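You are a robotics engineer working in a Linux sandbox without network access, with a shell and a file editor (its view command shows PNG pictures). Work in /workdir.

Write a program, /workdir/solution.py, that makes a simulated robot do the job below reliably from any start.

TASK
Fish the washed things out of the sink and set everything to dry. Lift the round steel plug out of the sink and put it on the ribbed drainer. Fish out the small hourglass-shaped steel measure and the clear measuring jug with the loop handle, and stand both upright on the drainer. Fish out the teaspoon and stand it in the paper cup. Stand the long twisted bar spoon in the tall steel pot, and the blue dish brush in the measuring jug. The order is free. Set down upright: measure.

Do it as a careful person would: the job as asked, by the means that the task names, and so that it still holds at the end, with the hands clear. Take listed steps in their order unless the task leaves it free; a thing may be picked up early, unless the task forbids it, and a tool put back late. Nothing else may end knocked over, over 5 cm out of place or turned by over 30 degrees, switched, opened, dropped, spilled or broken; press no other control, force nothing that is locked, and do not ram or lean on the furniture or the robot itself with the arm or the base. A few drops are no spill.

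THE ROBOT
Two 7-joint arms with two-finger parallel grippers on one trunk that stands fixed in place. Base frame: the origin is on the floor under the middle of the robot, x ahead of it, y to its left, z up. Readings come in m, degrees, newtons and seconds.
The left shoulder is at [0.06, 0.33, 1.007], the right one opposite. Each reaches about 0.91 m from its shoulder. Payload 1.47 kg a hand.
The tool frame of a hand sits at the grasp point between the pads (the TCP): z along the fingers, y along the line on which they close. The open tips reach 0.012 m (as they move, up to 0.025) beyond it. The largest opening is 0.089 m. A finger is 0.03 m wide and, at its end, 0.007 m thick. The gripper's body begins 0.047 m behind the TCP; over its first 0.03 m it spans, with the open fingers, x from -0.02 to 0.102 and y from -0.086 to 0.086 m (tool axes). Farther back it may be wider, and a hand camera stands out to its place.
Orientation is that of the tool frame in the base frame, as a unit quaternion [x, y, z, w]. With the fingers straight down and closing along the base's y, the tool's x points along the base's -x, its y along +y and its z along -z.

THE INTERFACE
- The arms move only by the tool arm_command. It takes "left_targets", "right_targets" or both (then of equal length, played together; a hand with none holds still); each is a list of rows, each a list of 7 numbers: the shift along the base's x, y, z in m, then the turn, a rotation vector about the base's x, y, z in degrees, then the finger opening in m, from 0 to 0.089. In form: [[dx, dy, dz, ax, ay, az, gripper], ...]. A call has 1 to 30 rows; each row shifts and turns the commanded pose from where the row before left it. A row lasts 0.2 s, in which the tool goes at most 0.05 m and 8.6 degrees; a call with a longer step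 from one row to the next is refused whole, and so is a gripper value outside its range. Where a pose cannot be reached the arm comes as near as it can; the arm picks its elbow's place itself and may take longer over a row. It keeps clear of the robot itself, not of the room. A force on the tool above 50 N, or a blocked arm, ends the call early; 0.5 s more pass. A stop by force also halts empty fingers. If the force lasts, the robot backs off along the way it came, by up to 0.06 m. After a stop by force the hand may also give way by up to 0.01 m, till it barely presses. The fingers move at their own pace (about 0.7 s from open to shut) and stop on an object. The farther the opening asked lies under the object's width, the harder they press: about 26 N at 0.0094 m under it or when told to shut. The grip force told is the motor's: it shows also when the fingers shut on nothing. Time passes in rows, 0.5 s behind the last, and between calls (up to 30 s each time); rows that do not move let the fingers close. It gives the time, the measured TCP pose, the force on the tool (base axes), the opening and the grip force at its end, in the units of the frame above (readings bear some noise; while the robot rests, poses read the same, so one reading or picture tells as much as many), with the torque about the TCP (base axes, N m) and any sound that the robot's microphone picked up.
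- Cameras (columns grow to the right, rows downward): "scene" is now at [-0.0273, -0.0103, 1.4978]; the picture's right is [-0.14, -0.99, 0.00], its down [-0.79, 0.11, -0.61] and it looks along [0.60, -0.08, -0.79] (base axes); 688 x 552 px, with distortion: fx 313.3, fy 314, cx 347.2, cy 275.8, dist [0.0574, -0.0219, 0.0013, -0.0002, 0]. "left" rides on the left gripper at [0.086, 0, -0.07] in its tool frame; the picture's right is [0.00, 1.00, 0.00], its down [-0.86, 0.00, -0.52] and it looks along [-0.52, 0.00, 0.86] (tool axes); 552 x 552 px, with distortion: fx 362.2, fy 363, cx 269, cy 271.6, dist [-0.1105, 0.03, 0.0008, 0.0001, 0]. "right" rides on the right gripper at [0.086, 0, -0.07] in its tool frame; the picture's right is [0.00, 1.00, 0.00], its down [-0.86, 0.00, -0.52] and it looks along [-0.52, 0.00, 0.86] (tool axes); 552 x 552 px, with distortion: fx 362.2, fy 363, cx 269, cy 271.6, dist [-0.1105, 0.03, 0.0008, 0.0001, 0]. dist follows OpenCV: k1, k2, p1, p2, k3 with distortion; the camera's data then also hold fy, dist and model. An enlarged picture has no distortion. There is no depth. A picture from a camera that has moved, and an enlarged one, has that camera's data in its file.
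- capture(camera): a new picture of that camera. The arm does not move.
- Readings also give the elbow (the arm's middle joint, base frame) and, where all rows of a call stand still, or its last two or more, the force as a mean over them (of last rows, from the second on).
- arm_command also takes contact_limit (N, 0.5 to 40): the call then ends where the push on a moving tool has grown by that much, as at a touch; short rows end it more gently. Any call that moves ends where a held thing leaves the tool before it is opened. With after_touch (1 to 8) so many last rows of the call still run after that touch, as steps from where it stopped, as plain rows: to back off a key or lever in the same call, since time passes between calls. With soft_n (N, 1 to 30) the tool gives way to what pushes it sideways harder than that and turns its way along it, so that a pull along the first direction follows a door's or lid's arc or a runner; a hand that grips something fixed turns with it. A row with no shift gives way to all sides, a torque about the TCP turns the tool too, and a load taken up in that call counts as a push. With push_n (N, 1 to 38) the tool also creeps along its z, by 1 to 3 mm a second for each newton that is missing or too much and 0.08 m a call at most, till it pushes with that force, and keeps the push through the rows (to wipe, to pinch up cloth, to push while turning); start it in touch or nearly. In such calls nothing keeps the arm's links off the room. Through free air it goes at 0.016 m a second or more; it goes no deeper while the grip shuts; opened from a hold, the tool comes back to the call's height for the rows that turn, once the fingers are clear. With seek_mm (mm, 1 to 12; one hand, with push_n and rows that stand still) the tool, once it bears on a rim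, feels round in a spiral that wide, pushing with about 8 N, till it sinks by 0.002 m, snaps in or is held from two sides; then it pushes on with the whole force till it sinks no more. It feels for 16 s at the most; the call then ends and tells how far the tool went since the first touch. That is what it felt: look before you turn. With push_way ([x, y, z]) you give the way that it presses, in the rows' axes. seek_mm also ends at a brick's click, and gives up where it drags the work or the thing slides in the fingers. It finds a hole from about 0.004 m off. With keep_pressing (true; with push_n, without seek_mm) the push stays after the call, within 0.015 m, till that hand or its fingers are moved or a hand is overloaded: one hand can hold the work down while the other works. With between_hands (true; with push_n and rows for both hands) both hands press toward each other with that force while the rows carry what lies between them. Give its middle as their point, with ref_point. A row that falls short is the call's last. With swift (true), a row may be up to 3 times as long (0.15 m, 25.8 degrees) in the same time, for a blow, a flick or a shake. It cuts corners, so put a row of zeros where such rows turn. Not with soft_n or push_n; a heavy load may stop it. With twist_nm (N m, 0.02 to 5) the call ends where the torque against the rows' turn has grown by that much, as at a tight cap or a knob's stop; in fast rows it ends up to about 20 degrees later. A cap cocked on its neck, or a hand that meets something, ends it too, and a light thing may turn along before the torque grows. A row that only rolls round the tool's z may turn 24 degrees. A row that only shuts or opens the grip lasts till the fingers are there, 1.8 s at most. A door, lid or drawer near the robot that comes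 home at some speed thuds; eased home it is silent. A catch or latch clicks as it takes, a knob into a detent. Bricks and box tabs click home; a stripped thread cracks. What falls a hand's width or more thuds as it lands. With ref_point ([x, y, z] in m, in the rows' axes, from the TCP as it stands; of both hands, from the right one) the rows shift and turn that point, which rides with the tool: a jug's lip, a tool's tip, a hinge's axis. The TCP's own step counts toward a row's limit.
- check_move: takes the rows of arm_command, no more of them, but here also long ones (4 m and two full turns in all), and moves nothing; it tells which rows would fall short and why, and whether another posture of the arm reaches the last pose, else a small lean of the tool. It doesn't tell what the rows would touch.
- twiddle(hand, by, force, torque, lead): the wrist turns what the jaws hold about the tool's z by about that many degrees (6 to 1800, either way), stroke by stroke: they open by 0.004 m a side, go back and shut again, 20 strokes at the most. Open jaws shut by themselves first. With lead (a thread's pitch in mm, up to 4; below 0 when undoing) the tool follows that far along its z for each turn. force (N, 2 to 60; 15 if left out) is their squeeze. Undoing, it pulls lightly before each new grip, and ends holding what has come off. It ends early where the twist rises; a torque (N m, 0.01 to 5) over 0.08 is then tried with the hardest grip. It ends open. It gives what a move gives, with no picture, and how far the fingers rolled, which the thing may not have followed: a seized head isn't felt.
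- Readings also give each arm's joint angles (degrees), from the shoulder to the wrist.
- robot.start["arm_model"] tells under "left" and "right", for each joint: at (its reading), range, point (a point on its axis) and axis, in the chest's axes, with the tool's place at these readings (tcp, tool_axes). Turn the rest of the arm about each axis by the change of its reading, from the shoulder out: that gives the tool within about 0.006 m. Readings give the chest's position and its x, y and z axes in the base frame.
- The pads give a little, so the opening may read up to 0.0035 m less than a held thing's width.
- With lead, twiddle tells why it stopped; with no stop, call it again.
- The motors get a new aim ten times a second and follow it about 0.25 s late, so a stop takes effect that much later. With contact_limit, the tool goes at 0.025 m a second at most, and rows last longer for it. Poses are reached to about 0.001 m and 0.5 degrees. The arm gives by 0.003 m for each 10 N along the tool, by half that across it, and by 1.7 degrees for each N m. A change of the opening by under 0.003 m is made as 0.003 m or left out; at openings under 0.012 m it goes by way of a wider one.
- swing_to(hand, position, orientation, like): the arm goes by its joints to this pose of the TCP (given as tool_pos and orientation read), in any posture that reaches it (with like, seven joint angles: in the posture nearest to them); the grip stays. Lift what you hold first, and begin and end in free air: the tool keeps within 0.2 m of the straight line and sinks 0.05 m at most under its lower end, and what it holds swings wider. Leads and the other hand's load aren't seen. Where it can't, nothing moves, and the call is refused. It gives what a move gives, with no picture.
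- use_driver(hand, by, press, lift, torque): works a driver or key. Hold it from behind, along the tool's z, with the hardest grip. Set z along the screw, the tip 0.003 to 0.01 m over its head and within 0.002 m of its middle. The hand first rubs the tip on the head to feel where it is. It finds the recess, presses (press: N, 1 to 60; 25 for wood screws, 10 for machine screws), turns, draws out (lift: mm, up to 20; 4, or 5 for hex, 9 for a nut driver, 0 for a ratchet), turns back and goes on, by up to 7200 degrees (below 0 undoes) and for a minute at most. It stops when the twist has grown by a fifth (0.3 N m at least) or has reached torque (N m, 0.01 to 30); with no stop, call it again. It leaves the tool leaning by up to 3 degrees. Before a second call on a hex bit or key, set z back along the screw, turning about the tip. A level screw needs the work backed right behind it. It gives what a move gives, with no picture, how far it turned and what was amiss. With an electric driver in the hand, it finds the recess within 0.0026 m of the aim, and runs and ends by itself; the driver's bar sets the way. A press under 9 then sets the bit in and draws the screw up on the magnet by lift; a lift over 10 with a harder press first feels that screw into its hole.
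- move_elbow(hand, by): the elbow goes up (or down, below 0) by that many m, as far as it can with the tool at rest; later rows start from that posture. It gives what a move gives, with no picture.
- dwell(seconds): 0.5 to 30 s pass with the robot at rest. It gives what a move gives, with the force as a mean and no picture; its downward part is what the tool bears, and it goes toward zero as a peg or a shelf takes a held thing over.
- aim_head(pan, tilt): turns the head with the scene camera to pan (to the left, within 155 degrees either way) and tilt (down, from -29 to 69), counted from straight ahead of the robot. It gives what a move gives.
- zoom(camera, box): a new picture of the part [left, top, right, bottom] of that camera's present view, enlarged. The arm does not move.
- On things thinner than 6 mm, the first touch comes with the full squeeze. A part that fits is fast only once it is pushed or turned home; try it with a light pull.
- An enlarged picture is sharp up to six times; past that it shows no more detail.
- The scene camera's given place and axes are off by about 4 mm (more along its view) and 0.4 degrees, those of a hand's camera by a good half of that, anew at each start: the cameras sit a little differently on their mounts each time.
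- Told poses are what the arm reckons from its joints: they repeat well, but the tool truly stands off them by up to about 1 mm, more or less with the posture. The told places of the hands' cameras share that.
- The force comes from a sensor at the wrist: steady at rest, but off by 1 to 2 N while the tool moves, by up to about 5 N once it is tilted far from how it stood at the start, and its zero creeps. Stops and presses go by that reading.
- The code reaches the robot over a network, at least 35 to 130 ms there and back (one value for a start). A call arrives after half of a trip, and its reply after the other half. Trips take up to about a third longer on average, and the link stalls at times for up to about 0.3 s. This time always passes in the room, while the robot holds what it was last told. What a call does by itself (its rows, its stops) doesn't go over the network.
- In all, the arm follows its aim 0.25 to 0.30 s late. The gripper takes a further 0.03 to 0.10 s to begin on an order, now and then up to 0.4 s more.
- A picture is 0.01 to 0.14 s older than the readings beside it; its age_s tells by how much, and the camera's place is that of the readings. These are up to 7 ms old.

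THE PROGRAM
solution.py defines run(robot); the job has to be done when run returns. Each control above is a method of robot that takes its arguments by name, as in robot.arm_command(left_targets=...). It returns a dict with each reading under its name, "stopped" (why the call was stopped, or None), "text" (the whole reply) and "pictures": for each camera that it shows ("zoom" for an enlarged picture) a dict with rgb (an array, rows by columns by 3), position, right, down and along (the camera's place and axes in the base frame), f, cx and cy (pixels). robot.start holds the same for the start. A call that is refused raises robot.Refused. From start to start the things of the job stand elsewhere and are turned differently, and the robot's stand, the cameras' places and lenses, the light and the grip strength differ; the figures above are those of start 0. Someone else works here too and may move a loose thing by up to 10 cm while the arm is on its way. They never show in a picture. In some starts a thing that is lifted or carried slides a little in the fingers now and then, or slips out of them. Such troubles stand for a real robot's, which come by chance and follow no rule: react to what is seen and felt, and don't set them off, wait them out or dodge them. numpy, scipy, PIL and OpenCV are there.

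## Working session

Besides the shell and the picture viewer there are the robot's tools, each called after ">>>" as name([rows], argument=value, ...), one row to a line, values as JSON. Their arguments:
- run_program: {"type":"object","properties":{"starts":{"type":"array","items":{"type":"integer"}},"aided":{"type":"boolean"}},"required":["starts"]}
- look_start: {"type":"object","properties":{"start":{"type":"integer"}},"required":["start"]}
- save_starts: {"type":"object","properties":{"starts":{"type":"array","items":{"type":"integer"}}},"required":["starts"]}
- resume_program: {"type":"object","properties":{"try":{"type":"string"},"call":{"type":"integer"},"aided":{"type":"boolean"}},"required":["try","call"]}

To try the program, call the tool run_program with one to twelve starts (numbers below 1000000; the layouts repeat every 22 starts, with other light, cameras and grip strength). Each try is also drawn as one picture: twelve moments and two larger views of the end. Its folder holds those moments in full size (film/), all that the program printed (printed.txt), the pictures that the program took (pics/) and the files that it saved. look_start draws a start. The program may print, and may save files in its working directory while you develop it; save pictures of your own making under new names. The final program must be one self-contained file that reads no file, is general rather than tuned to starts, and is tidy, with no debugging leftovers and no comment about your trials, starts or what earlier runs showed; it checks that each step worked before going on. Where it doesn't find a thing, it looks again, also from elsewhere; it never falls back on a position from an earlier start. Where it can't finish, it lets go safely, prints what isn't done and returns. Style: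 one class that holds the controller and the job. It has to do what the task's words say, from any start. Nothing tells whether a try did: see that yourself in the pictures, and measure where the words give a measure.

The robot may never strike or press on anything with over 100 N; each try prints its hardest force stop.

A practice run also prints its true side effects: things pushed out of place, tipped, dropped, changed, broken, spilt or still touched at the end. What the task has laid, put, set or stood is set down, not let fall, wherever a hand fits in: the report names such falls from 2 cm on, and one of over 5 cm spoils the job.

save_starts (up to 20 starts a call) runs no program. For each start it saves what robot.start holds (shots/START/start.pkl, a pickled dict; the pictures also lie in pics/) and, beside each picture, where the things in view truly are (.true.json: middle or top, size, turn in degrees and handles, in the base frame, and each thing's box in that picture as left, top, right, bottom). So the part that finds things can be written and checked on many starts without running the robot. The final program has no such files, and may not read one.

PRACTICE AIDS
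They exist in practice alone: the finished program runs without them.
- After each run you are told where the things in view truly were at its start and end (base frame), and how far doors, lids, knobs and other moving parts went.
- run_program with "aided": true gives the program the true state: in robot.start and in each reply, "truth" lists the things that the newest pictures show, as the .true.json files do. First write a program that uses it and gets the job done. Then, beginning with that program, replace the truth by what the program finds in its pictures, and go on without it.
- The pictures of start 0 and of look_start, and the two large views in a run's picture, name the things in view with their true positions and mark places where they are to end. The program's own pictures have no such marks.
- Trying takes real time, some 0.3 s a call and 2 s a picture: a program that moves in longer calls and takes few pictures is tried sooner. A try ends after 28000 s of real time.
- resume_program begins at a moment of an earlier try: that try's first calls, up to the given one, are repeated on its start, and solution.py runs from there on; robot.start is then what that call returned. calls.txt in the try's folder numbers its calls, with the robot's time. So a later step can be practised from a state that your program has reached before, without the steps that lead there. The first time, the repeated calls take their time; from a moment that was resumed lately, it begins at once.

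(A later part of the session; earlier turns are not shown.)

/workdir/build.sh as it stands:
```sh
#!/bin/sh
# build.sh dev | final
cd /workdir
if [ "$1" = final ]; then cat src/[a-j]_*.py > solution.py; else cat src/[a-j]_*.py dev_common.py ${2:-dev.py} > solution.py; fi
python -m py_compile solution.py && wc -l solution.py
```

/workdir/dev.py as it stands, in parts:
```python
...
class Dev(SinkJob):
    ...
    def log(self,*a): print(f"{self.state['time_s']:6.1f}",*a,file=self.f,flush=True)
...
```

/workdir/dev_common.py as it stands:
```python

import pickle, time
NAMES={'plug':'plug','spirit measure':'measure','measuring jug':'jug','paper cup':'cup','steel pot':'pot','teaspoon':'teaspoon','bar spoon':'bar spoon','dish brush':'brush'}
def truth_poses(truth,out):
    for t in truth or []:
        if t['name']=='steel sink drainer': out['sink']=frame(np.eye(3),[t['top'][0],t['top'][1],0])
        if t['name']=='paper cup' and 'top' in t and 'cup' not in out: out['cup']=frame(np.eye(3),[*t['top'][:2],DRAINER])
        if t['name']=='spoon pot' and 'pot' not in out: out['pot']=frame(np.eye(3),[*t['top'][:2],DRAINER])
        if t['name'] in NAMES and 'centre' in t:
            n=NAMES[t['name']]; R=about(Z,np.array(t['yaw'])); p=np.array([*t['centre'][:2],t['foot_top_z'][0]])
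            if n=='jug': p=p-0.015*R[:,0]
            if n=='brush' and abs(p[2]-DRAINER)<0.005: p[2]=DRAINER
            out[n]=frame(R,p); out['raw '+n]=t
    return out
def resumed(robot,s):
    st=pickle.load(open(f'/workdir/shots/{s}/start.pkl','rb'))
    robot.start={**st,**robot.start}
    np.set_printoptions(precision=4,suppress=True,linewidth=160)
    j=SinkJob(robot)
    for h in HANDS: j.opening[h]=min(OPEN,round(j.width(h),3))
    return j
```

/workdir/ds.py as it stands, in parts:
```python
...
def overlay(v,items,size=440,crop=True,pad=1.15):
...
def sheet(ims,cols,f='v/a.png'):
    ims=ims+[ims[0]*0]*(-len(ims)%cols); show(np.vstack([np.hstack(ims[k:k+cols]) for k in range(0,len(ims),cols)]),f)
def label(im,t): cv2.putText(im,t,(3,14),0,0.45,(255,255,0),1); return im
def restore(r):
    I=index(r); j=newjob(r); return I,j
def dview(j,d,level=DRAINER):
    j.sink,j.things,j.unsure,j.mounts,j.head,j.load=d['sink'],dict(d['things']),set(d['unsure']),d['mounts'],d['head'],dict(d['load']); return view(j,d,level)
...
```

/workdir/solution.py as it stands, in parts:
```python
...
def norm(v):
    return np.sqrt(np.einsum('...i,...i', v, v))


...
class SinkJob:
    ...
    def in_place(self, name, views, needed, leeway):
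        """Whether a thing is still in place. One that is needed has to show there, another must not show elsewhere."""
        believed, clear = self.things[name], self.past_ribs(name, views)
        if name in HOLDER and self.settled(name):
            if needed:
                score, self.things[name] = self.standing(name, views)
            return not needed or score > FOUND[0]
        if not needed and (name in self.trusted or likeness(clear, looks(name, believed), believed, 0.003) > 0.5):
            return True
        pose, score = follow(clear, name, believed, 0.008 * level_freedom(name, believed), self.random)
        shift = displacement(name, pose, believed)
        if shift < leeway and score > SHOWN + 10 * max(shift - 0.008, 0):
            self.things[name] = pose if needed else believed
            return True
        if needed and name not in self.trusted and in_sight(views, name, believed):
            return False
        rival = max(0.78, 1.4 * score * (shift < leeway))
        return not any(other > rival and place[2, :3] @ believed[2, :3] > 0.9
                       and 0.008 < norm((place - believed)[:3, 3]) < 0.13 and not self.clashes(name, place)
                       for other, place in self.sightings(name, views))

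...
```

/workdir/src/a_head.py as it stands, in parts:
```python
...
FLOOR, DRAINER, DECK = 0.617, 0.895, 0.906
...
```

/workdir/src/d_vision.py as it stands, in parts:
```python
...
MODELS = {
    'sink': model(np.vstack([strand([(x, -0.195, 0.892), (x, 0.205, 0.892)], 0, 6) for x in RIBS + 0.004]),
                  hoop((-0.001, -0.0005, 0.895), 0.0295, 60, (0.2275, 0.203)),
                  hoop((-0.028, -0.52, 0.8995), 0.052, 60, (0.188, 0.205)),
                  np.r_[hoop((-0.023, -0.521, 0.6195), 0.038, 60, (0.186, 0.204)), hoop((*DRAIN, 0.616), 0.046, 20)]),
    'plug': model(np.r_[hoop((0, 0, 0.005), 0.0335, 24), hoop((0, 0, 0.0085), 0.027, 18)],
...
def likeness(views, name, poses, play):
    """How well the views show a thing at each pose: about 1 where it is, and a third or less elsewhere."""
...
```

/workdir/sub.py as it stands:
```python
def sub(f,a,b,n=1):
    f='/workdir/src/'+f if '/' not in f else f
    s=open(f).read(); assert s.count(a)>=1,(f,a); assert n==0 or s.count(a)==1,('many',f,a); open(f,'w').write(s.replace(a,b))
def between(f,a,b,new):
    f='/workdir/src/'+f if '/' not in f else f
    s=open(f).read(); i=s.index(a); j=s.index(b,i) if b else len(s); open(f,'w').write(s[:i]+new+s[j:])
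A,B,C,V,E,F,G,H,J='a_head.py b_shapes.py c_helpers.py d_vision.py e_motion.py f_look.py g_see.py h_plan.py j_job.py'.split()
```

```bash
cd /workdir; cat > /tmp/a116.py <<'EOF'
exec(open('/workdir/ds.py').read())
ims=[]
for r,ns in (('029_start116',(58,59,60,61)),('029_start121',(40,41)),('029_start123',(52,53)),('028_start101',None),('028_start106',None)):
    I,j=restore('runs/'+r)
    if ns is None:
        L=open('runs/'+r+'/log.txt').read().split('setback reach teaspoon')[0]; k=int(L.split('pic ')[-1].split()[0]); ns=(k-1,k)
    for n in ns:
        v=dview(j,I[n],FLOOR); p=I[n]['T']['teaspoon']; ims.append(label(overlay(v,[(MODELS['teaspoon'][0],p),(MODELS['teaspoon'][0],j.things['teaspoon'])],400,pad=1.3),'%s %d %.2f'%(r,n,likeness([v],'teaspoon',p,0.0012))))
sheet(ims,4)
EOF
python /tmp/a116.py
```

```text
(no output)
```

View /workdir/v/a.png

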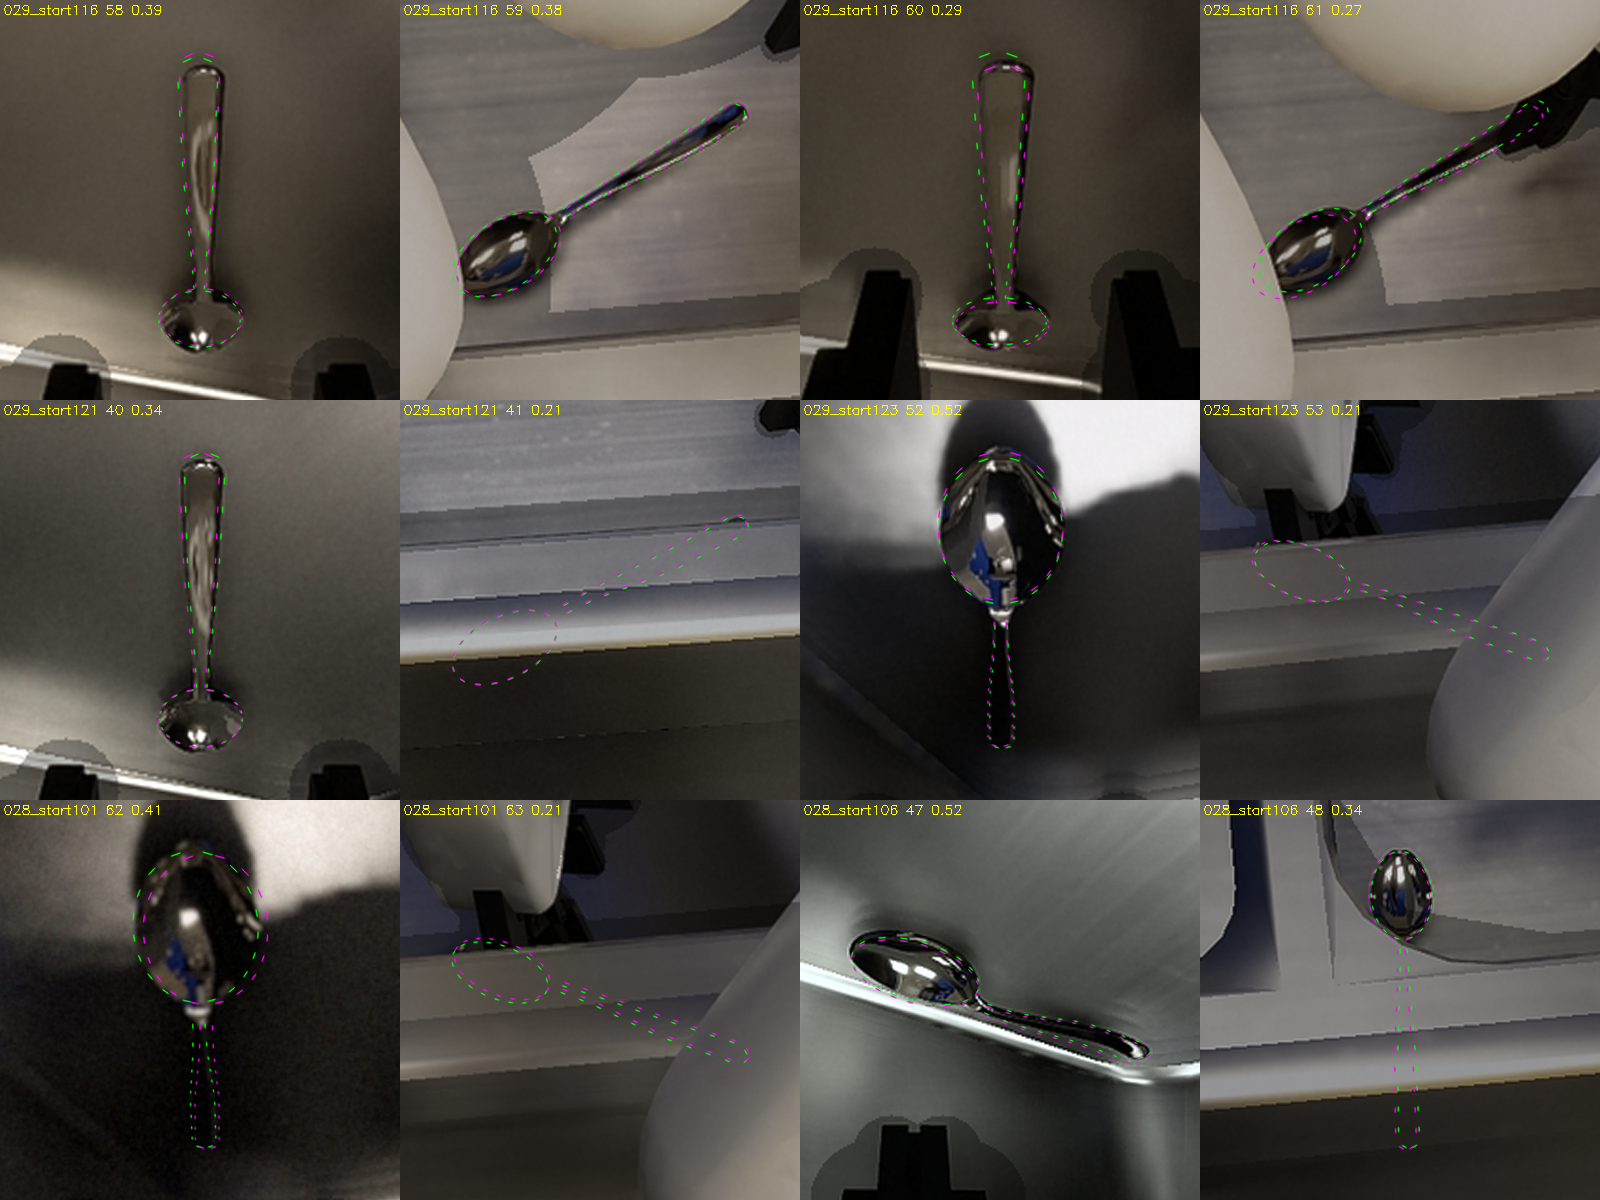

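```bash
cd /workdir; python - <<'EOF'
exec(open('/workdir/sub.py').read())
sub(G,"and 0.008 < norm((place - believed)","and 0.015 < norm((place - believed)")
EOF
./build.sh final; cp solution.py old/final_v2.py; ./build.sh dev; awk 'length>120' src/*.py
```

```text
1681 solution.py
1772 solution.py
```

>>> run_program(starts=[125,126,127,128,129,130,131,132,133,134,135,136], aided=true)

```text
start 125: the program ran to its end; ended at 601 s after 373 calls; force stops 0; side effects: none; picture: runs/030_start125/film.png
truly, at the start (base frame, m): plug middle [0.627, -0.301, 0.63], turned -134.0 degrees; steel sink drainer top [0.631, 0.22, 0.895], turned -90.0 degrees; spirit measure middle [0.723, -0.33, 0.661], turned 70.0 degrees; bar spoon middle [0.414, 0.204, 0.899], turned -92.0 degrees; spoon pot top [0.627, 0.228, 0.899], turned -50.0 degrees; teaspoon middle [0.472, -0.214, 0.624], turned -137.0 degrees; measuring jug middle [0.7, -0.452, 0.689], turned 177.0 degrees; dish brush middle [0.689, 0.413, 0.915], turned -4.0 degrees; jug top [0.714, -0.453, 0.621], turned 177.0 degrees; paper cup middle [0.501, 0.231, 0.951], turned -95.0 degrees; steel pot middle [0.627, 0.228, 0.96], turned -50.0 degrees
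truly, at the end (base frame, m): plug middle [0.458, 0.372, 0.908], turned 141.0 degrees; spirit measure middle [0.504, 0.069, 0.939], turned -110.0 degrees; bar spoon middle [0.625, 0.264, 1.026], turned -95.0 degrees; teaspoon middle [0.506, 0.243, 0.962], turned -123.0 degrees; paper cup top [0.501, 0.231, 0.9], turned -95.0 degrees; measuring jug middle [0.666, 0.087, 0.967], turned -143.0 degrees; dish brush middle [0.644, 0.078, 1.011], turned 29.0 degrees; jug top [0.677, 0.096, 0.899], turned -143.0 degrees
truly, parts that move: steel sink hot tap head turns from 0 (shut) to 85 (open) degrees: 0 at the start, 0 to 0 on the way, 0 at the end; spray bottle trigger turns from 0 (shut) to 20 (open) degrees: -0 at the start, -0 to -0 on the way, -0 at the end
62s !! slid jug 9 [ 0  0 -1] tilt 0/0
176s !! setback put brush : the left arm stopped: stopped (left hand): the held thing left the tool; the commanded pose is now the measured one
226s !! setback reach brush : the left arm stopped: stopped in row 4 (left hand): the held thing left the tool; the commanded pose is now the measured one
278s !! setback reach bar spoon : the left arm stopped: stopped in row 4 (left hand): the held thing left the tool; the commanded pose is now the measured one
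483s !! setback put brush : the brush met something on its way down
486s !! setback put brush : there is no place for the brush with this grip
everything is set to dry
601s S jug:er mea:er tea:er bru:el S bru:el S bar:el S bar:el plu:sr plu:el bru:el S bru:el real 1372

start 126: the program ran to its end; ended at 480 s after 303 calls; force stops 0; side effects: none; picture: runs/030_start126/film.png
truly, at the start (base frame, m): plug middle [0.619, -0.283, 0.63], turned -105.0 degrees; steel sink drainer top [0.631, 0.22, 0.895], turned -90.0 degrees; spirit measure middle [0.617, -0.122, 0.661], turned 46.0 degrees; bar spoon middle [0.381, 0.195, 0.899], turned -88.0 degrees; spoon pot top [0.492, 0.135, 0.899], turned -152.0 degrees; teaspoon middle [0.499, -0.326, 0.624], turned -44.0 degrees; paper cup top [0.724, 0.167, 0.9], turned -10.0 degrees; measuring jug middle [0.755, -0.373, 0.689], turned 95.0 degrees; dish brush middle [0.591, 0.388, 0.915], turned 50.0 degrees; jug top [0.756, -0.388, 0.621], turned 95.0 degrees; steel pot middle [0.492, 0.135, 0.96], turned -152.0 degrees; paper cup middle [0.724, 0.167, 0.951], turned -10.0 degrees
truly, at the end (base frame, m): plug middle [0.455, 0.271, 0.908], turned 73.0 degrees; steel sink drainer top [0.631, 0.22, 0.895], turned -90.0 degrees; spirit measure middle [0.632, 0.045, 0.939], turned 46.0 degrees; bar spoon middle [0.524, 0.118, 1.025], turned 148.0 degrees; teaspoon middle [0.734, 0.183, 0.965], turned -119.0 degrees; paper cup top [0.724, 0.167, 0.9], turned -10.0 degrees; measuring jug middle [0.744, 0.338, 0.967], turned -150.0 degrees; dish brush middle [0.792, 0.348, 1.016], turned -178.0 degrees; jug top [0.757, 0.345, 0.899], turned -150.0 degrees
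truly, parts that move: steel sink hot tap head turns from 0 (shut) to 85 (open) degrees: 0 at the start, 0 to 0 on the way, 0 at the end
178s !! MOVED jug in reach jug [0.755, -0.373, 0.689] 95.0 0 -> [0.715, -0.44, 0.689] 97.0 0
178s !! setback reach jug : not where expected: jug
411s !! slid teaspoon 10 [-1  1  2] tilt 77/78
everything is set to dry
480s S mea:er bar:el plu:er jug:sr S jug:sr jug:el bru:el tea:sr tea:er tea:er real 1038

start 127: the program ran to its end; ended at 623 s after 396 calls; force stops 0; side effects: none; picture: runs/030_start127/film.png
truly, at the start (base frame, m): plug middle [0.529, -0.295, 0.63], turned -106.0 degrees; steel sink drainer top [0.531, 0.22, 0.895], turned -90.0 degrees; spirit measure middle [0.684, -0.163, 0.661], turned -58.0 degrees; bar spoon middle [0.302, 0.118, 0.899], turned 80.0 degrees; teaspoon middle [0.311, -0.368, 0.624], turned 78.0 degrees; measuring jug middle [0.677, -0.33, 0.689], turned -91.0 degrees; dish brush middle [0.63, 0.279, 0.915], turned -151.0 degrees; jug top [0.677, -0.315, 0.621], turned -91.0 degrees; paper cup middle [0.428, 0.026, 0.951], turned 80.0 degrees; steel pot middle [0.582, 0.017, 0.96], turned 28.0 degrees
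truly, at the end (base frame, m): plug middle [0.433, 0.17, 0.908], turned -46.0 degrees; steel sink drainer top [0.531, 0.22, 0.895], turned -90.0 degrees; spirit measure middle [0.683, 0.12, 0.939], turned -62.0 degrees; bar spoon middle [0.615, 0.002, 1.025], turned 150.0 degrees; teaspoon middle [0.441, 0.032, 0.963], turned -148.0 degrees; measuring jug middle [0.421, 0.345, 0.967], turned -7.0 degrees; dish brush middle [0.41, 0.383, 1.018], turned -91.0 degrees; jug top [0.406, 0.347, 0.899], turned -7.0 degrees
truly, parts that move: steel sink cold tap head turns from 0 (shut) to 85 (open) degrees: 0 at the start, 0 to 0 on the way, 0 at the end; steel sink hot tap head turns from 0 (shut) to 85 (open) degrees: 0 at the start, 0 to 0 on the way, 0 at the end
65s !! slid jug 8 [2 2 3] tilt 0/0
193s !! slid brush 9 [ 0 -2  2] tilt 63/66
219s !! MOVED bar spoon in reach bar spoon [0.302, 0.118, 0.899] 80.0 0 -> [0.31, 0.178, 0.899] 80.0 0
219s !! setback reach bar spoon : not where expected: bar spoon
294s !! setback reach teaspoon : not where expected: teaspoon
444s !! setback put teaspoon : the right arm stopped: stopped (right hand): the held thing left the tool; the commanded pose is now the measured one
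502s !! setback put teaspoon : the right arm stopped: stopped (right hand): the held thing left the tool; the commanded pose is now the measured one
everything is set to dry
623s S jug:er mea:er plu:er bru:el bar:el S bar:el tea:dr S tea:dr S tea:sr tea:er S tea:sr S tea:sr tea:er real 1329

start 128: the program ran to its end; ended at 482 s after 295 calls; force stops 0; side effects: none; picture: runs/030_start128/film.png
truly, at the start (base frame, m): plug middle [0.554, -0.285, 0.63], turned -71.0 degrees; steel sink drainer top [0.531, 0.22, 0.895], turned -90.0 degrees; spirit measure middle [0.439, -0.312, 0.661], turned 51.0 degrees; bar spoon middle [0.379, 0.143, 0.899], turned 136.0 degrees; spoon pot top [0.603, 0.038, 0.899], turned -155.0 degrees; teaspoon middle [0.388, -0.086, 0.624], turned -5.0 degrees; paper cup top [0.402, 0.366, 0.9], turned 152.0 degrees; measuring jug middle [0.486, -0.48, 0.689], turned -18.0 degrees; dish brush middle [0.569, 0.248, 0.915], turned 72.0 degrees; jug top [0.472, -0.476, 0.621], turned -18.0 degrees; paper cup middle [0.402, 0.366, 0.951], turned 152.0 degrees; steel pot middle [0.603, 0.038, 0.96], turned -155.0 degrees
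truly, at the end (base frame, m): plug middle [0.354, 0.068, 0.908], turned -11.0 degrees; steel sink drainer top [0.531, 0.22, 0.895], turned -90.0 degrees; spirit measure middle [0.706, 0.196, 0.939], turned 141.0 degrees; bar spoon middle [0.635, 0.021, 1.025], turned 149.0 degrees; spoon pot top [0.603, 0.038, 0.899], turned -155.0 degrees; teaspoon middle [0.406, 0.374, 0.962], turned -99.0 degrees; paper cup top [0.402, 0.364, 0.9], turned 153.0 degrees; measuring jug middle [0.372, 0.207, 0.967], turned 121.0 degrees; dish brush middle [0.364, 0.168, 1.015], turned 59.0 degrees; jug top [0.38, 0.195, 0.899], turned 121.0 degrees; paper cup middle [0.402, 0.364, 0.951], turned 153.0 degrees
truly, parts that move: steel sink cold tap head turns from 0 (shut) to 85 (open) degrees: 0 at the start, 0 to 0 on the way, 0 at the end; steel sink hot tap head turns from 0 (shut) to 85 (open) degrees: 0 at the start, 0 to 0 on the way, 0 at the end
210s !! MOVED brush in reach brush [0.569, 0.248, 0.915] 72.0 0 -> [0.658, 0.206, 0.915] 70.0 0
210s !! setback reach brush : not where expected: brush
301s !! setback reach teaspoon : not where expected: teaspoon
everything is set to dry
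482s S mea:el plu:er bar:el jug:er bru:el S bru:el tea:dr S tea:dr S tea:sr tea:er real 1018

start 129: the program ran to its end; ended at 483 s after 304 calls; force stops 0; side effects: none; picture: runs/030_start129/film.png
truly, at the start (base frame, m): plug middle [0.586, -0.253, 0.63], turned 90.0 degrees; steel sink drainer top [0.581, 0.27, 0.895], turned -90.0 degrees; spirit measure middle [0.619, -0.071, 0.661], turned -179.0 degrees; bar spoon middle [0.471, 0.392, 0.899], turned -175.0 degrees; teaspoon middle [0.462, -0.272, 0.624], turned 64.0 degrees; paper cup top [0.569, 0.293, 0.9], turned -180.0 degrees; measuring jug middle [0.539, -0.435, 0.689], turned 179.0 degrees; dish brush middle [0.744, 0.419, 0.915], turned 110.0 degrees; jug top [0.554, -0.435, 0.621], turned 179.0 degrees; paper cup middle [0.569, 0.293, 0.951], turned -180.0 degrees; steel pot middle [0.619, 0.083, 0.96], turned -79.0 degrees
truly, at the end (base frame, m): plug middle [0.709, 0.394, 0.908], turned -119.0 degrees; steel sink drainer top [0.581, 0.27, 0.895], turned -90.0 degrees; spirit measure middle [0.729, 0.196, 0.939], turned 61.0 degrees; bar spoon middle [0.655, 0.081, 1.026], turned -177.0 degrees; teaspoon middle [0.569, 0.306, 0.963], turned -90.0 degrees; paper cup top [0.569, 0.293, 0.9], turned -180.0 degrees; measuring jug middle [0.431, 0.181, 0.967], turned -90.0 degrees; dish brush middle [0.448, 0.224, 1.016], turned -116.0 degrees; jug top [0.431, 0.195, 0.899], turned -90.0 degrees
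truly, parts that move: steel sink cold tap head turns from 0 (shut) to 85 (open) degrees: 0 at the start, 0 to 0 on the way, 0 at the end; spray bottle trigger turns from 0 (shut) to 20 (open) degrees: -0 at the start, -0 to -0 on the way, -0 at the end; steel sink hot tap head turns from 0 (shut) to 85 (open) degrees: 0 at the start, 0 to 0 on the way, 0 at the end
173s !! MOVED plug in reach plug [0.586, -0.253, 0.63] 90.0 0 -> [0.636, -0.208, 0.63] 90.0 0
179s !! setback reach plug : the grip missed the plug
271s !! setback reach teaspoon : not where expected: teaspoon
everything is set to dry
483s S jug:er mea:el bru:el plu:el S bar:el tea:sl S tea:sl tea:el plu:sr plu:el real 945

start 130: the program ran to its end; ended at 421 s after 258 calls; force stops 0; side effects: none; picture: runs/030_start130/film.png
truly, at the start (base frame, m): plug middle [0.59, -0.284, 0.63], turned 45.0 degrees; steel sink drainer top [0.581, 0.22, 0.895], turned -90.0 degrees; spirit measure middle [0.421, -0.088, 0.661], turned 66.0 degrees; bar spoon middle [0.365, 0.157, 0.899], turned 84.0 degrees; teaspoon middle [0.462, -0.204, 0.624], turned 51.0 degrees; paper cup top [0.602, 0.233, 0.9], turned 173.0 degrees; measuring jug middle [0.522, -0.448, 0.689], turned 167.0 degrees; dish brush middle [0.533, 0.44, 0.915], turned 4.0 degrees; jug top [0.536, -0.451, 0.621], turned 167.0 degrees; steel pot middle [0.471, 0.018, 0.96], turned 64.0 degrees; paper cup middle [0.602, 0.233, 0.951], turned 173.0 degrees
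truly, at the end (base frame, m): plug middle [0.454, 0.218, 0.908], turned 70.0 degrees; steel sink drainer top [0.581, 0.22, 0.895], turned -90.0 degrees; spirit measure middle [0.748, 0.33, 0.939], turned -85.0 degrees; bar spoon middle [0.501, -0.001, 1.025], turned 149.0 degrees; teaspoon middle [0.609, 0.248, 0.964], turned -124.0 degrees; paper cup top [0.602, 0.233, 0.9], turned 173.0 degrees; measuring jug middle [0.644, 0.085, 0.967], turned -39.0 degrees; dish brush middle [0.645, 0.066, 1.015], turned 121.0 degrees; jug top [0.633, 0.094, 0.899], turned -39.0 degrees
truly, parts that move: steel sink cold tap head turns from 0 (shut) to 85 (open) degrees: 0 at the start, 0 to 0 on the way, 0 at the end; steel sink hot tap head turns from 0 (shut) to 85 (open) degrees: 0 at the start, 0 to 0 on the way, 0 at the end
63s !! slid jug 22 [-4 -1  3] tilt 9/8
193s !! setback reach brush : the left arm stopped: stopped in row 4 (left hand): the held thing left the tool; the commanded pose is now the measured one
246s !! slid brush 20 [5 8 6] tilt 83/80
everything is set to dry
421s S jug:er mea:el plu:er bru:el S bru:el bar:el tea:sr tea:er real 825

start 131: the program ran to its end; ended at 317 s after 198 calls; force stops 0; side effects: none; picture: runs/030_start131/film.png
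truly, at the start (base frame, m): plug middle [0.536, -0.303, 0.63], turned 90.0 degrees; steel sink drainer top [0.531, 0.22, 0.895], turned -90.0 degrees; spirit measure middle [0.464, -0.148, 0.661], turned 66.0 degrees; bar spoon middle [0.31, 0.15, 0.899], turned 90.0 degrees; spoon pot top [0.582, 0.092, 0.899], turned 158.0 degrees; teaspoon middle [0.662, -0.22, 0.624], turned 24.0 degrees; paper cup top [0.402, 0.359, 0.9], turned -13.0 degrees; measuring jug middle [0.389, -0.469, 0.689], turned -68.0 degrees; dish brush middle [0.632, 0.259, 0.915], turned 155.0 degrees; paper cup middle [0.402, 0.359, 0.951], turned -13.0 degrees; steel pot middle [0.582, 0.092, 0.96], turned 158.0 degrees; steel sink hot tap head middle [0.796, -0.213, 1.073], turned to 0.0 degrees (shut 0.0, open 85.0)
truly, at the end (base frame, m): plug middle [0.357, 0.245, 0.908], turned 61.0 degrees; steel sink drainer top [0.531, 0.22, 0.895], turned -90.0 degrees; spirit measure middle [0.703, 0.369, 0.939], turned 95.0 degrees; bar spoon middle [0.547, 0.096, 1.026], turned -6.0 degrees; teaspoon middle [0.416, 0.366, 0.964], turned -151.0 degrees; paper cup top [0.401, 0.359, 0.9], turned -13.0 degrees; measuring jug middle [0.422, 0.132, 0.967], turned -120.0 degrees; dish brush middle [0.411, 0.117, 1.016], turned 59.0 degrees; jug top [0.43, 0.145, 0.899], turned -120.0 degrees; paper cup middle [0.401, 0.359, 0.951], turned -13.0 degrees
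truly, parts that move: steel sink hot tap head turns from 0 (shut) to 85 (open) degrees: 0 at the start, 0 to 0 on the way, 0 at the end; steel sink cold tap head turns from 0 (shut) to 85 (open) degrees: 0 at the start, 0 to 0 on the way, 0 at the end
everything is set to dry
317s S jug:er mea:el tea:er bru:el bar:er plu:er real 637

start 132: the program ran to its end; ended at 465 s after 274 calls; force stops 0; side effects: none; picture: runs/030_start132/film.png
truly, at the start (base frame, m): plug middle [0.636, -0.403, 0.63], turned 90.0 degrees; steel sink drainer top [0.631, 0.12, 0.895], turned -90.0 degrees; spirit measure middle [0.704, -0.3, 0.661], turned 36.0 degrees; bar spoon middle [0.381, 0.057, 0.899], turned 85.0 degrees; teaspoon middle [0.523, -0.261, 0.624], turned 9.0 degrees; paper cup top [0.599, -0.03, 0.9], turned 91.0 degrees; measuring jug middle [0.583, -0.544, 0.689], turned 86.0 degrees; dish brush middle [0.681, 0.306, 0.915], turned 169.0 degrees; jug top [0.582, -0.559, 0.621], turned 86.0 degrees; steel pot middle [0.489, -0.03, 0.96], turned 105.0 degrees; paper cup middle [0.599, -0.03, 0.951], turned 91.0 degrees
truly, at the end (base frame, m): plug middle [0.453, 0.22, 0.908], turned -101.0 degrees; steel sink drainer top [0.631, 0.12, 0.895], turned -90.0 degrees; spirit measure middle [0.431, 0.295, 0.939], turned 61.0 degrees; bar spoon middle [0.521, -0.013, 1.025], turned -150.0 degrees; teaspoon middle [0.604, -0.017, 0.963], turned -120.0 degrees; paper cup top [0.599, -0.03, 0.9], turned 91.0 degrees; measuring jug middle [0.571, 0.136, 0.967], turned -137.0 degrees; dish brush middle [0.609, 0.17, 1.013], turned -129.0 degrees; jug top [0.582, 0.146, 0.899], turned -137.0 degrees
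truly, parts that move: steel sink hot tap head turns from 0 (shut) to 85 (open) degrees: 0 at the start, 0 to 0 on the way, 0 at the end
72s !! slid jug 26 [-4  3  2] tilt 8/7
142s !! MOVED brush in reach brush [0.681, 0.306, 0.915] 169.0 0 -> [0.73, 0.249, 0.915] 170.0 0
142s !! setback reach brush : not where expected: brush
222s !! slid brush 12 [3 1 0] tilt 94/89
233s !! slid brush 10 [ -2   0 -10] tilt 66/64
everything is set to dry
465s S jug:er mea:er bru:el S bru:el plu:er bar:el tea:sr tea:er real 921

start 133: the program ran to its end; ended at 456 s after 283 calls; force stops 0; side effects: none; picture: runs/030_start133/film.png
truly, at the start (base frame, m): plug middle [0.586, -0.253, 0.63], turned 90.0 degrees; steel sink drainer top [0.581, 0.27, 0.895], turned -90.0 degrees; spirit measure middle [0.642, -0.171, 0.661], turned -58.0 degrees; bar spoon middle [0.381, 0.225, 0.899], turned 114.0 degrees; teaspoon middle [0.74, -0.211, 0.624], turned -100.0 degrees; paper cup top [0.541, 0.274, 0.9], turned 22.0 degrees; measuring jug middle [0.433, -0.301, 0.689], turned -146.0 degrees; dish brush middle [0.673, 0.22, 0.915], turned 95.0 degrees; jug top [0.445, -0.293, 0.621], turned -146.0 degrees; paper cup middle [0.541, 0.274, 0.951], turned 22.0 degrees; steel pot middle [0.574, 0.124, 0.96], turned 180.0 degrees
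truly, at the end (base frame, m): plug middle [0.409, 0.121, 0.908], turned 153.0 degrees; steel sink drainer top [0.581, 0.27, 0.895], turned -90.0 degrees; spirit measure middle [0.756, 0.42, 0.939], turned 2.0 degrees; bar spoon middle [0.605, 0.106, 1.025], turned 150.0 degrees; teaspoon middle [0.548, 0.284, 0.963], turned -115.0 degrees; paper cup top [0.541, 0.274, 0.9], turned 22.0 degrees; measuring jug middle [0.468, 0.403, 0.967], turned 149.0 degrees; dish brush middle [0.482, 0.361, 1.009], turned 90.0 degrees; jug top [0.481, 0.396, 0.899], turned 149.0 degrees
truly, parts that move: steel sink cold tap head turns from 0 (shut) to 85 (open) degrees: 0 at the start, 0 to 0 on the way, 0 at the end; spray bottle trigger turns from 0 (shut) to 20 (open) degrees: -0 at the start, -0 to -0 on the way, -0 at the end; steel sink hot tap head turns from 0 (shut) to 85 (open) degrees: 0 at the start, 0 to 0 on the way, 0 at the end
122s !! setback reach brush : not where expected: brush
219s !! MOVED plug in reach plug [0.586, -0.253, 0.63] 90.0 0 -> [0.62, -0.228, 0.631] 93.0 0
219s !! MOVED plug in reach plug [0.62, -0.228, 0.631] 93.0 0 -> [0.63, -0.221, 0.63] 93.0 0
219s !! setback reach plug : not where expected: plug
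everything is set to dry
456s S jug:el mea:el bru:er S bru:er plu:el S bar:el plu:er tea:dr S tea:er real 940

start 134: the program ran to its end; ended at 351 s after 221 calls; force stops 0; side effects: none; picture: runs/030_start134/film.png
truly, at the start (base frame, m): plug middle [0.538, -0.195, 0.63], turned -94.0 degrees; steel sink drainer top [0.531, 0.32, 0.895], turned -90.0 degrees; spirit measure middle [0.579, -0.107, 0.661], turned -137.0 degrees; bar spoon middle [0.31, 0.25, 0.899], turned 90.0 degrees; teaspoon middle [0.376, -0.106, 0.624], turned 106.0 degrees; paper cup top [0.544, 0.274, 0.9], turned 89.0 degrees; measuring jug middle [0.444, -0.357, 0.689], turned -49.0 degrees; dish brush middle [0.67, 0.478, 0.915], turned 129.0 degrees; jug top [0.434, -0.346, 0.621], turned -49.0 degrees; steel pot middle [0.513, 0.124, 0.96], turned 59.0 degrees; paper cup middle [0.544, 0.274, 0.951], turned 89.0 degrees
truly, at the end (base frame, m): plug middle [0.708, 0.272, 0.908], turned 57.0 degrees; steel sink drainer top [0.531, 0.32, 0.895], turned -90.0 degrees; spirit measure middle [0.707, 0.171, 0.939], turned 163.0 degrees; bar spoon middle [0.484, 0.145, 1.026], turned -36.0 degrees; teaspoon middle [0.55, 0.286, 0.963], turned -120.0 degrees; paper cup top [0.544, 0.274, 0.9], turned 89.0 degrees; measuring jug middle [0.443, 0.453, 0.967], turned 149.0 degrees; dish brush middle [0.441, 0.476, 1.017], turned -62.0 degrees; jug top [0.455, 0.445, 0.899], turned 149.0 degrees
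truly, parts that move: steel sink cold tap head turns from 0 (shut) to 85 (open) degrees: 0 at the start, 0 to 0 on the way, 0 at the end; spray bottle trigger turns from 0 (shut) to 20 (open) degrees: -0 at the start, -0 to -0 on the way, -0 at the end
257s !! MOVED bar spoon in reach bar spoon [0.31, 0.25, 0.899] 90.0 0 -> [0.347, 0.326, 0.899] 89.0 0
257s !! setback reach bar spoon : not where expected: bar spoon
everything is set to dry
351s S jug:el mea:el plu:el tea:er bru:el bar:er S bar:er real 705

start 135: the program ran to its end; ended at 410 s after 273 calls; force stops 0; side effects: none; picture: runs/030_start135/film.png
truly, at the start (base frame, m): plug middle [0.666, -0.131, 0.63], turned 94.0 degrees; steel sink drainer top [0.681, 0.37, 0.895], turned -90.0 degrees; spirit measure middle [0.754, -0.044, 0.661], turned 43.0 degrees; bar spoon middle [0.439, 0.349, 0.899], turned -92.0 degrees; spoon pot top [0.755, 0.186, 0.899], turned -78.0 degrees; teaspoon middle [0.673, 0.047, 0.624], turned 16.0 degrees; paper cup top [0.754, 0.348, 0.9], turned -175.0 degrees; measuring jug middle [0.83, -0.312, 0.69], turned -95.0 degrees; dish brush middle [0.78, 0.495, 0.915], turned 5.0 degrees; jug top [0.831, -0.298, 0.621], turned -95.0 degrees
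truly, at the end (base frame, m): plug middle [0.532, 0.525, 0.908], turned 93.0 degrees; steel sink drainer top [0.681, 0.37, 0.895], turned -90.0 degrees; spirit measure middle [0.557, 0.447, 0.939], turned 42.0 degrees; bar spoon middle [0.771, 0.218, 1.026], turned -125.0 degrees; spoon pot top [0.755, 0.186, 0.899], turned -78.0 degrees; teaspoon middle [0.767, 0.345, 0.963], turned -179.0 degrees; paper cup top [0.755, 0.348, 0.9], turned -175.0 degrees; measuring jug middle [0.544, 0.239, 0.967], turned -34.0 degrees; dish brush middle [0.543, 0.219, 1.015], turned 121.0 degrees; jug top [0.532, 0.247, 0.899], turned -34.0 degrees
truly, parts that move: steel sink cold tap head turns from 0 (shut) to 85 (open) degrees: 0 at the start, 0 to 0 on the way, 0 at the end; spray bottle trigger turns from 0 (shut) to 20 (open) degrees: -0 at the start, -0 to -0 on the way, -0 at the end; steel sink hot tap head turns from 0 (shut) to 85 (open) degrees: 0 at the start, 0 to 0 on the way, 0 at the end
142s !! slid plug 9 [-4 -5  1] tilt 4/0
257s !! setback reach teaspoon : not where expected: teaspoon
384s !! slid teaspoon 10 [ 1  1 -2] tilt 69/68
everything is set to dry
410s S jug:er mea:el plu:el bru:el bar:el tea:sr S tea:sr tea:el real 804

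start 136: the program ran to its end; ended at 333 s after 213 calls; force stops 0; side effects: none; picture: runs/030_start136/film.png
truly, at the start (base frame, m): plug middle [0.574, -0.241, 0.63], turned -92.0 degrees; steel sink drainer top [0.581, 0.27, 0.895], turned -90.0 degrees; spirit measure middle [0.751, -0.138, 0.661], turned -88.0 degrees; bar spoon middle [0.497, 0.235, 0.899], turned 158.0 degrees; spoon pot top [0.647, 0.109, 0.899], turned 86.0 degrees; teaspoon middle [0.667, -0.208, 0.624], turned -82.0 degrees; paper cup top [0.367, 0.432, 0.9], turned 90.0 degrees; measuring jug middle [0.496, -0.426, 0.689], turned -9.0 degrees; dish brush middle [0.547, 0.433, 0.915], turned -29.0 degrees; jug top [0.481, -0.424, 0.621], turned -9.0 degrees; paper cup middle [0.367, 0.432, 0.951], turned 90.0 degrees; steel pot middle [0.647, 0.109, 0.96], turned 86.0 degrees
truly, at the end (base frame, m): plug middle [0.758, 0.271, 0.908], turned -62.0 degrees; steel sink drainer top [0.581, 0.27, 0.895], turned -90.0 degrees; spirit measure middle [0.553, 0.244, 0.939], turned 2.0 degrees; bar spoon middle [0.648, 0.074, 1.025], turned 88.0 degrees; spoon pot top [0.647, 0.109, 0.899], turned 86.0 degrees; teaspoon middle [0.361, 0.443, 0.962], turned -94.0 degrees; paper cup top [0.365, 0.431, 0.9], turned 91.0 degrees; measuring jug middle [0.424, 0.159, 0.967], turned 120.0 degrees; dish brush middle [0.431, 0.182, 1.011], turned -88.0 degrees; jug top [0.431, 0.146, 0.899], turned 120.0 degrees; paper cup middle [0.365, 0.431, 0.951], turned 91.0 degrees
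truly, parts that move: steel sink hot tap head turns from 0 (shut) to 85 (open) degrees: 0 at the start, 0 to 0 on the way, 0 at the end
309s !! setback put teaspoon : not where expected: teaspoon
everything is set to dry
333s S jug:er plu:el bru:el bar:el mea:er tea:er S real 688
```

```bash
cd /workdir && ls && cat build.sh && wc -l src/*.py
```

```text
__pycache__
bench.py
bench_tea.py
build.sh
calls.py
chaos.py
dev.py
dev91.py
dev_base.py
dev_common.py
draw.py
drop.py
ds.py
e10.py
e11.py
e7.py
e9.py
exp1.py
fallen.py
handle_fit.py
jugtest.py
lst.py
mfit.py
mont.py
off_fall.py
off_plan.py
off_state.py
old
per.py
pics
restfit.py
runs
shots
solution.py
src
stand.py
stand_cases.pkl
start0
sub.py
un.py
v
vis.py
#!/bin/sh
# build.sh dev | final
cd /workdir
if [ "$1" = final ]; then cat src/[a-j]_*.py > solution.py; else cat src/[a-j]_*.py dev_common.py ${2:-dev.py} > solution.py; fi
python -m py_compile solution.py && wc -l solution.py
   55 src/a_head.py
   47 src/b_shapes.py
  139 src/c_helpers.py
  288 src/d_vision.py
  316 src/e_motion.py
   49 src/f_look.py
  238 src/g_see.py
  330 src/h_plan.py
  219 src/j_job.py
 1681 total
```

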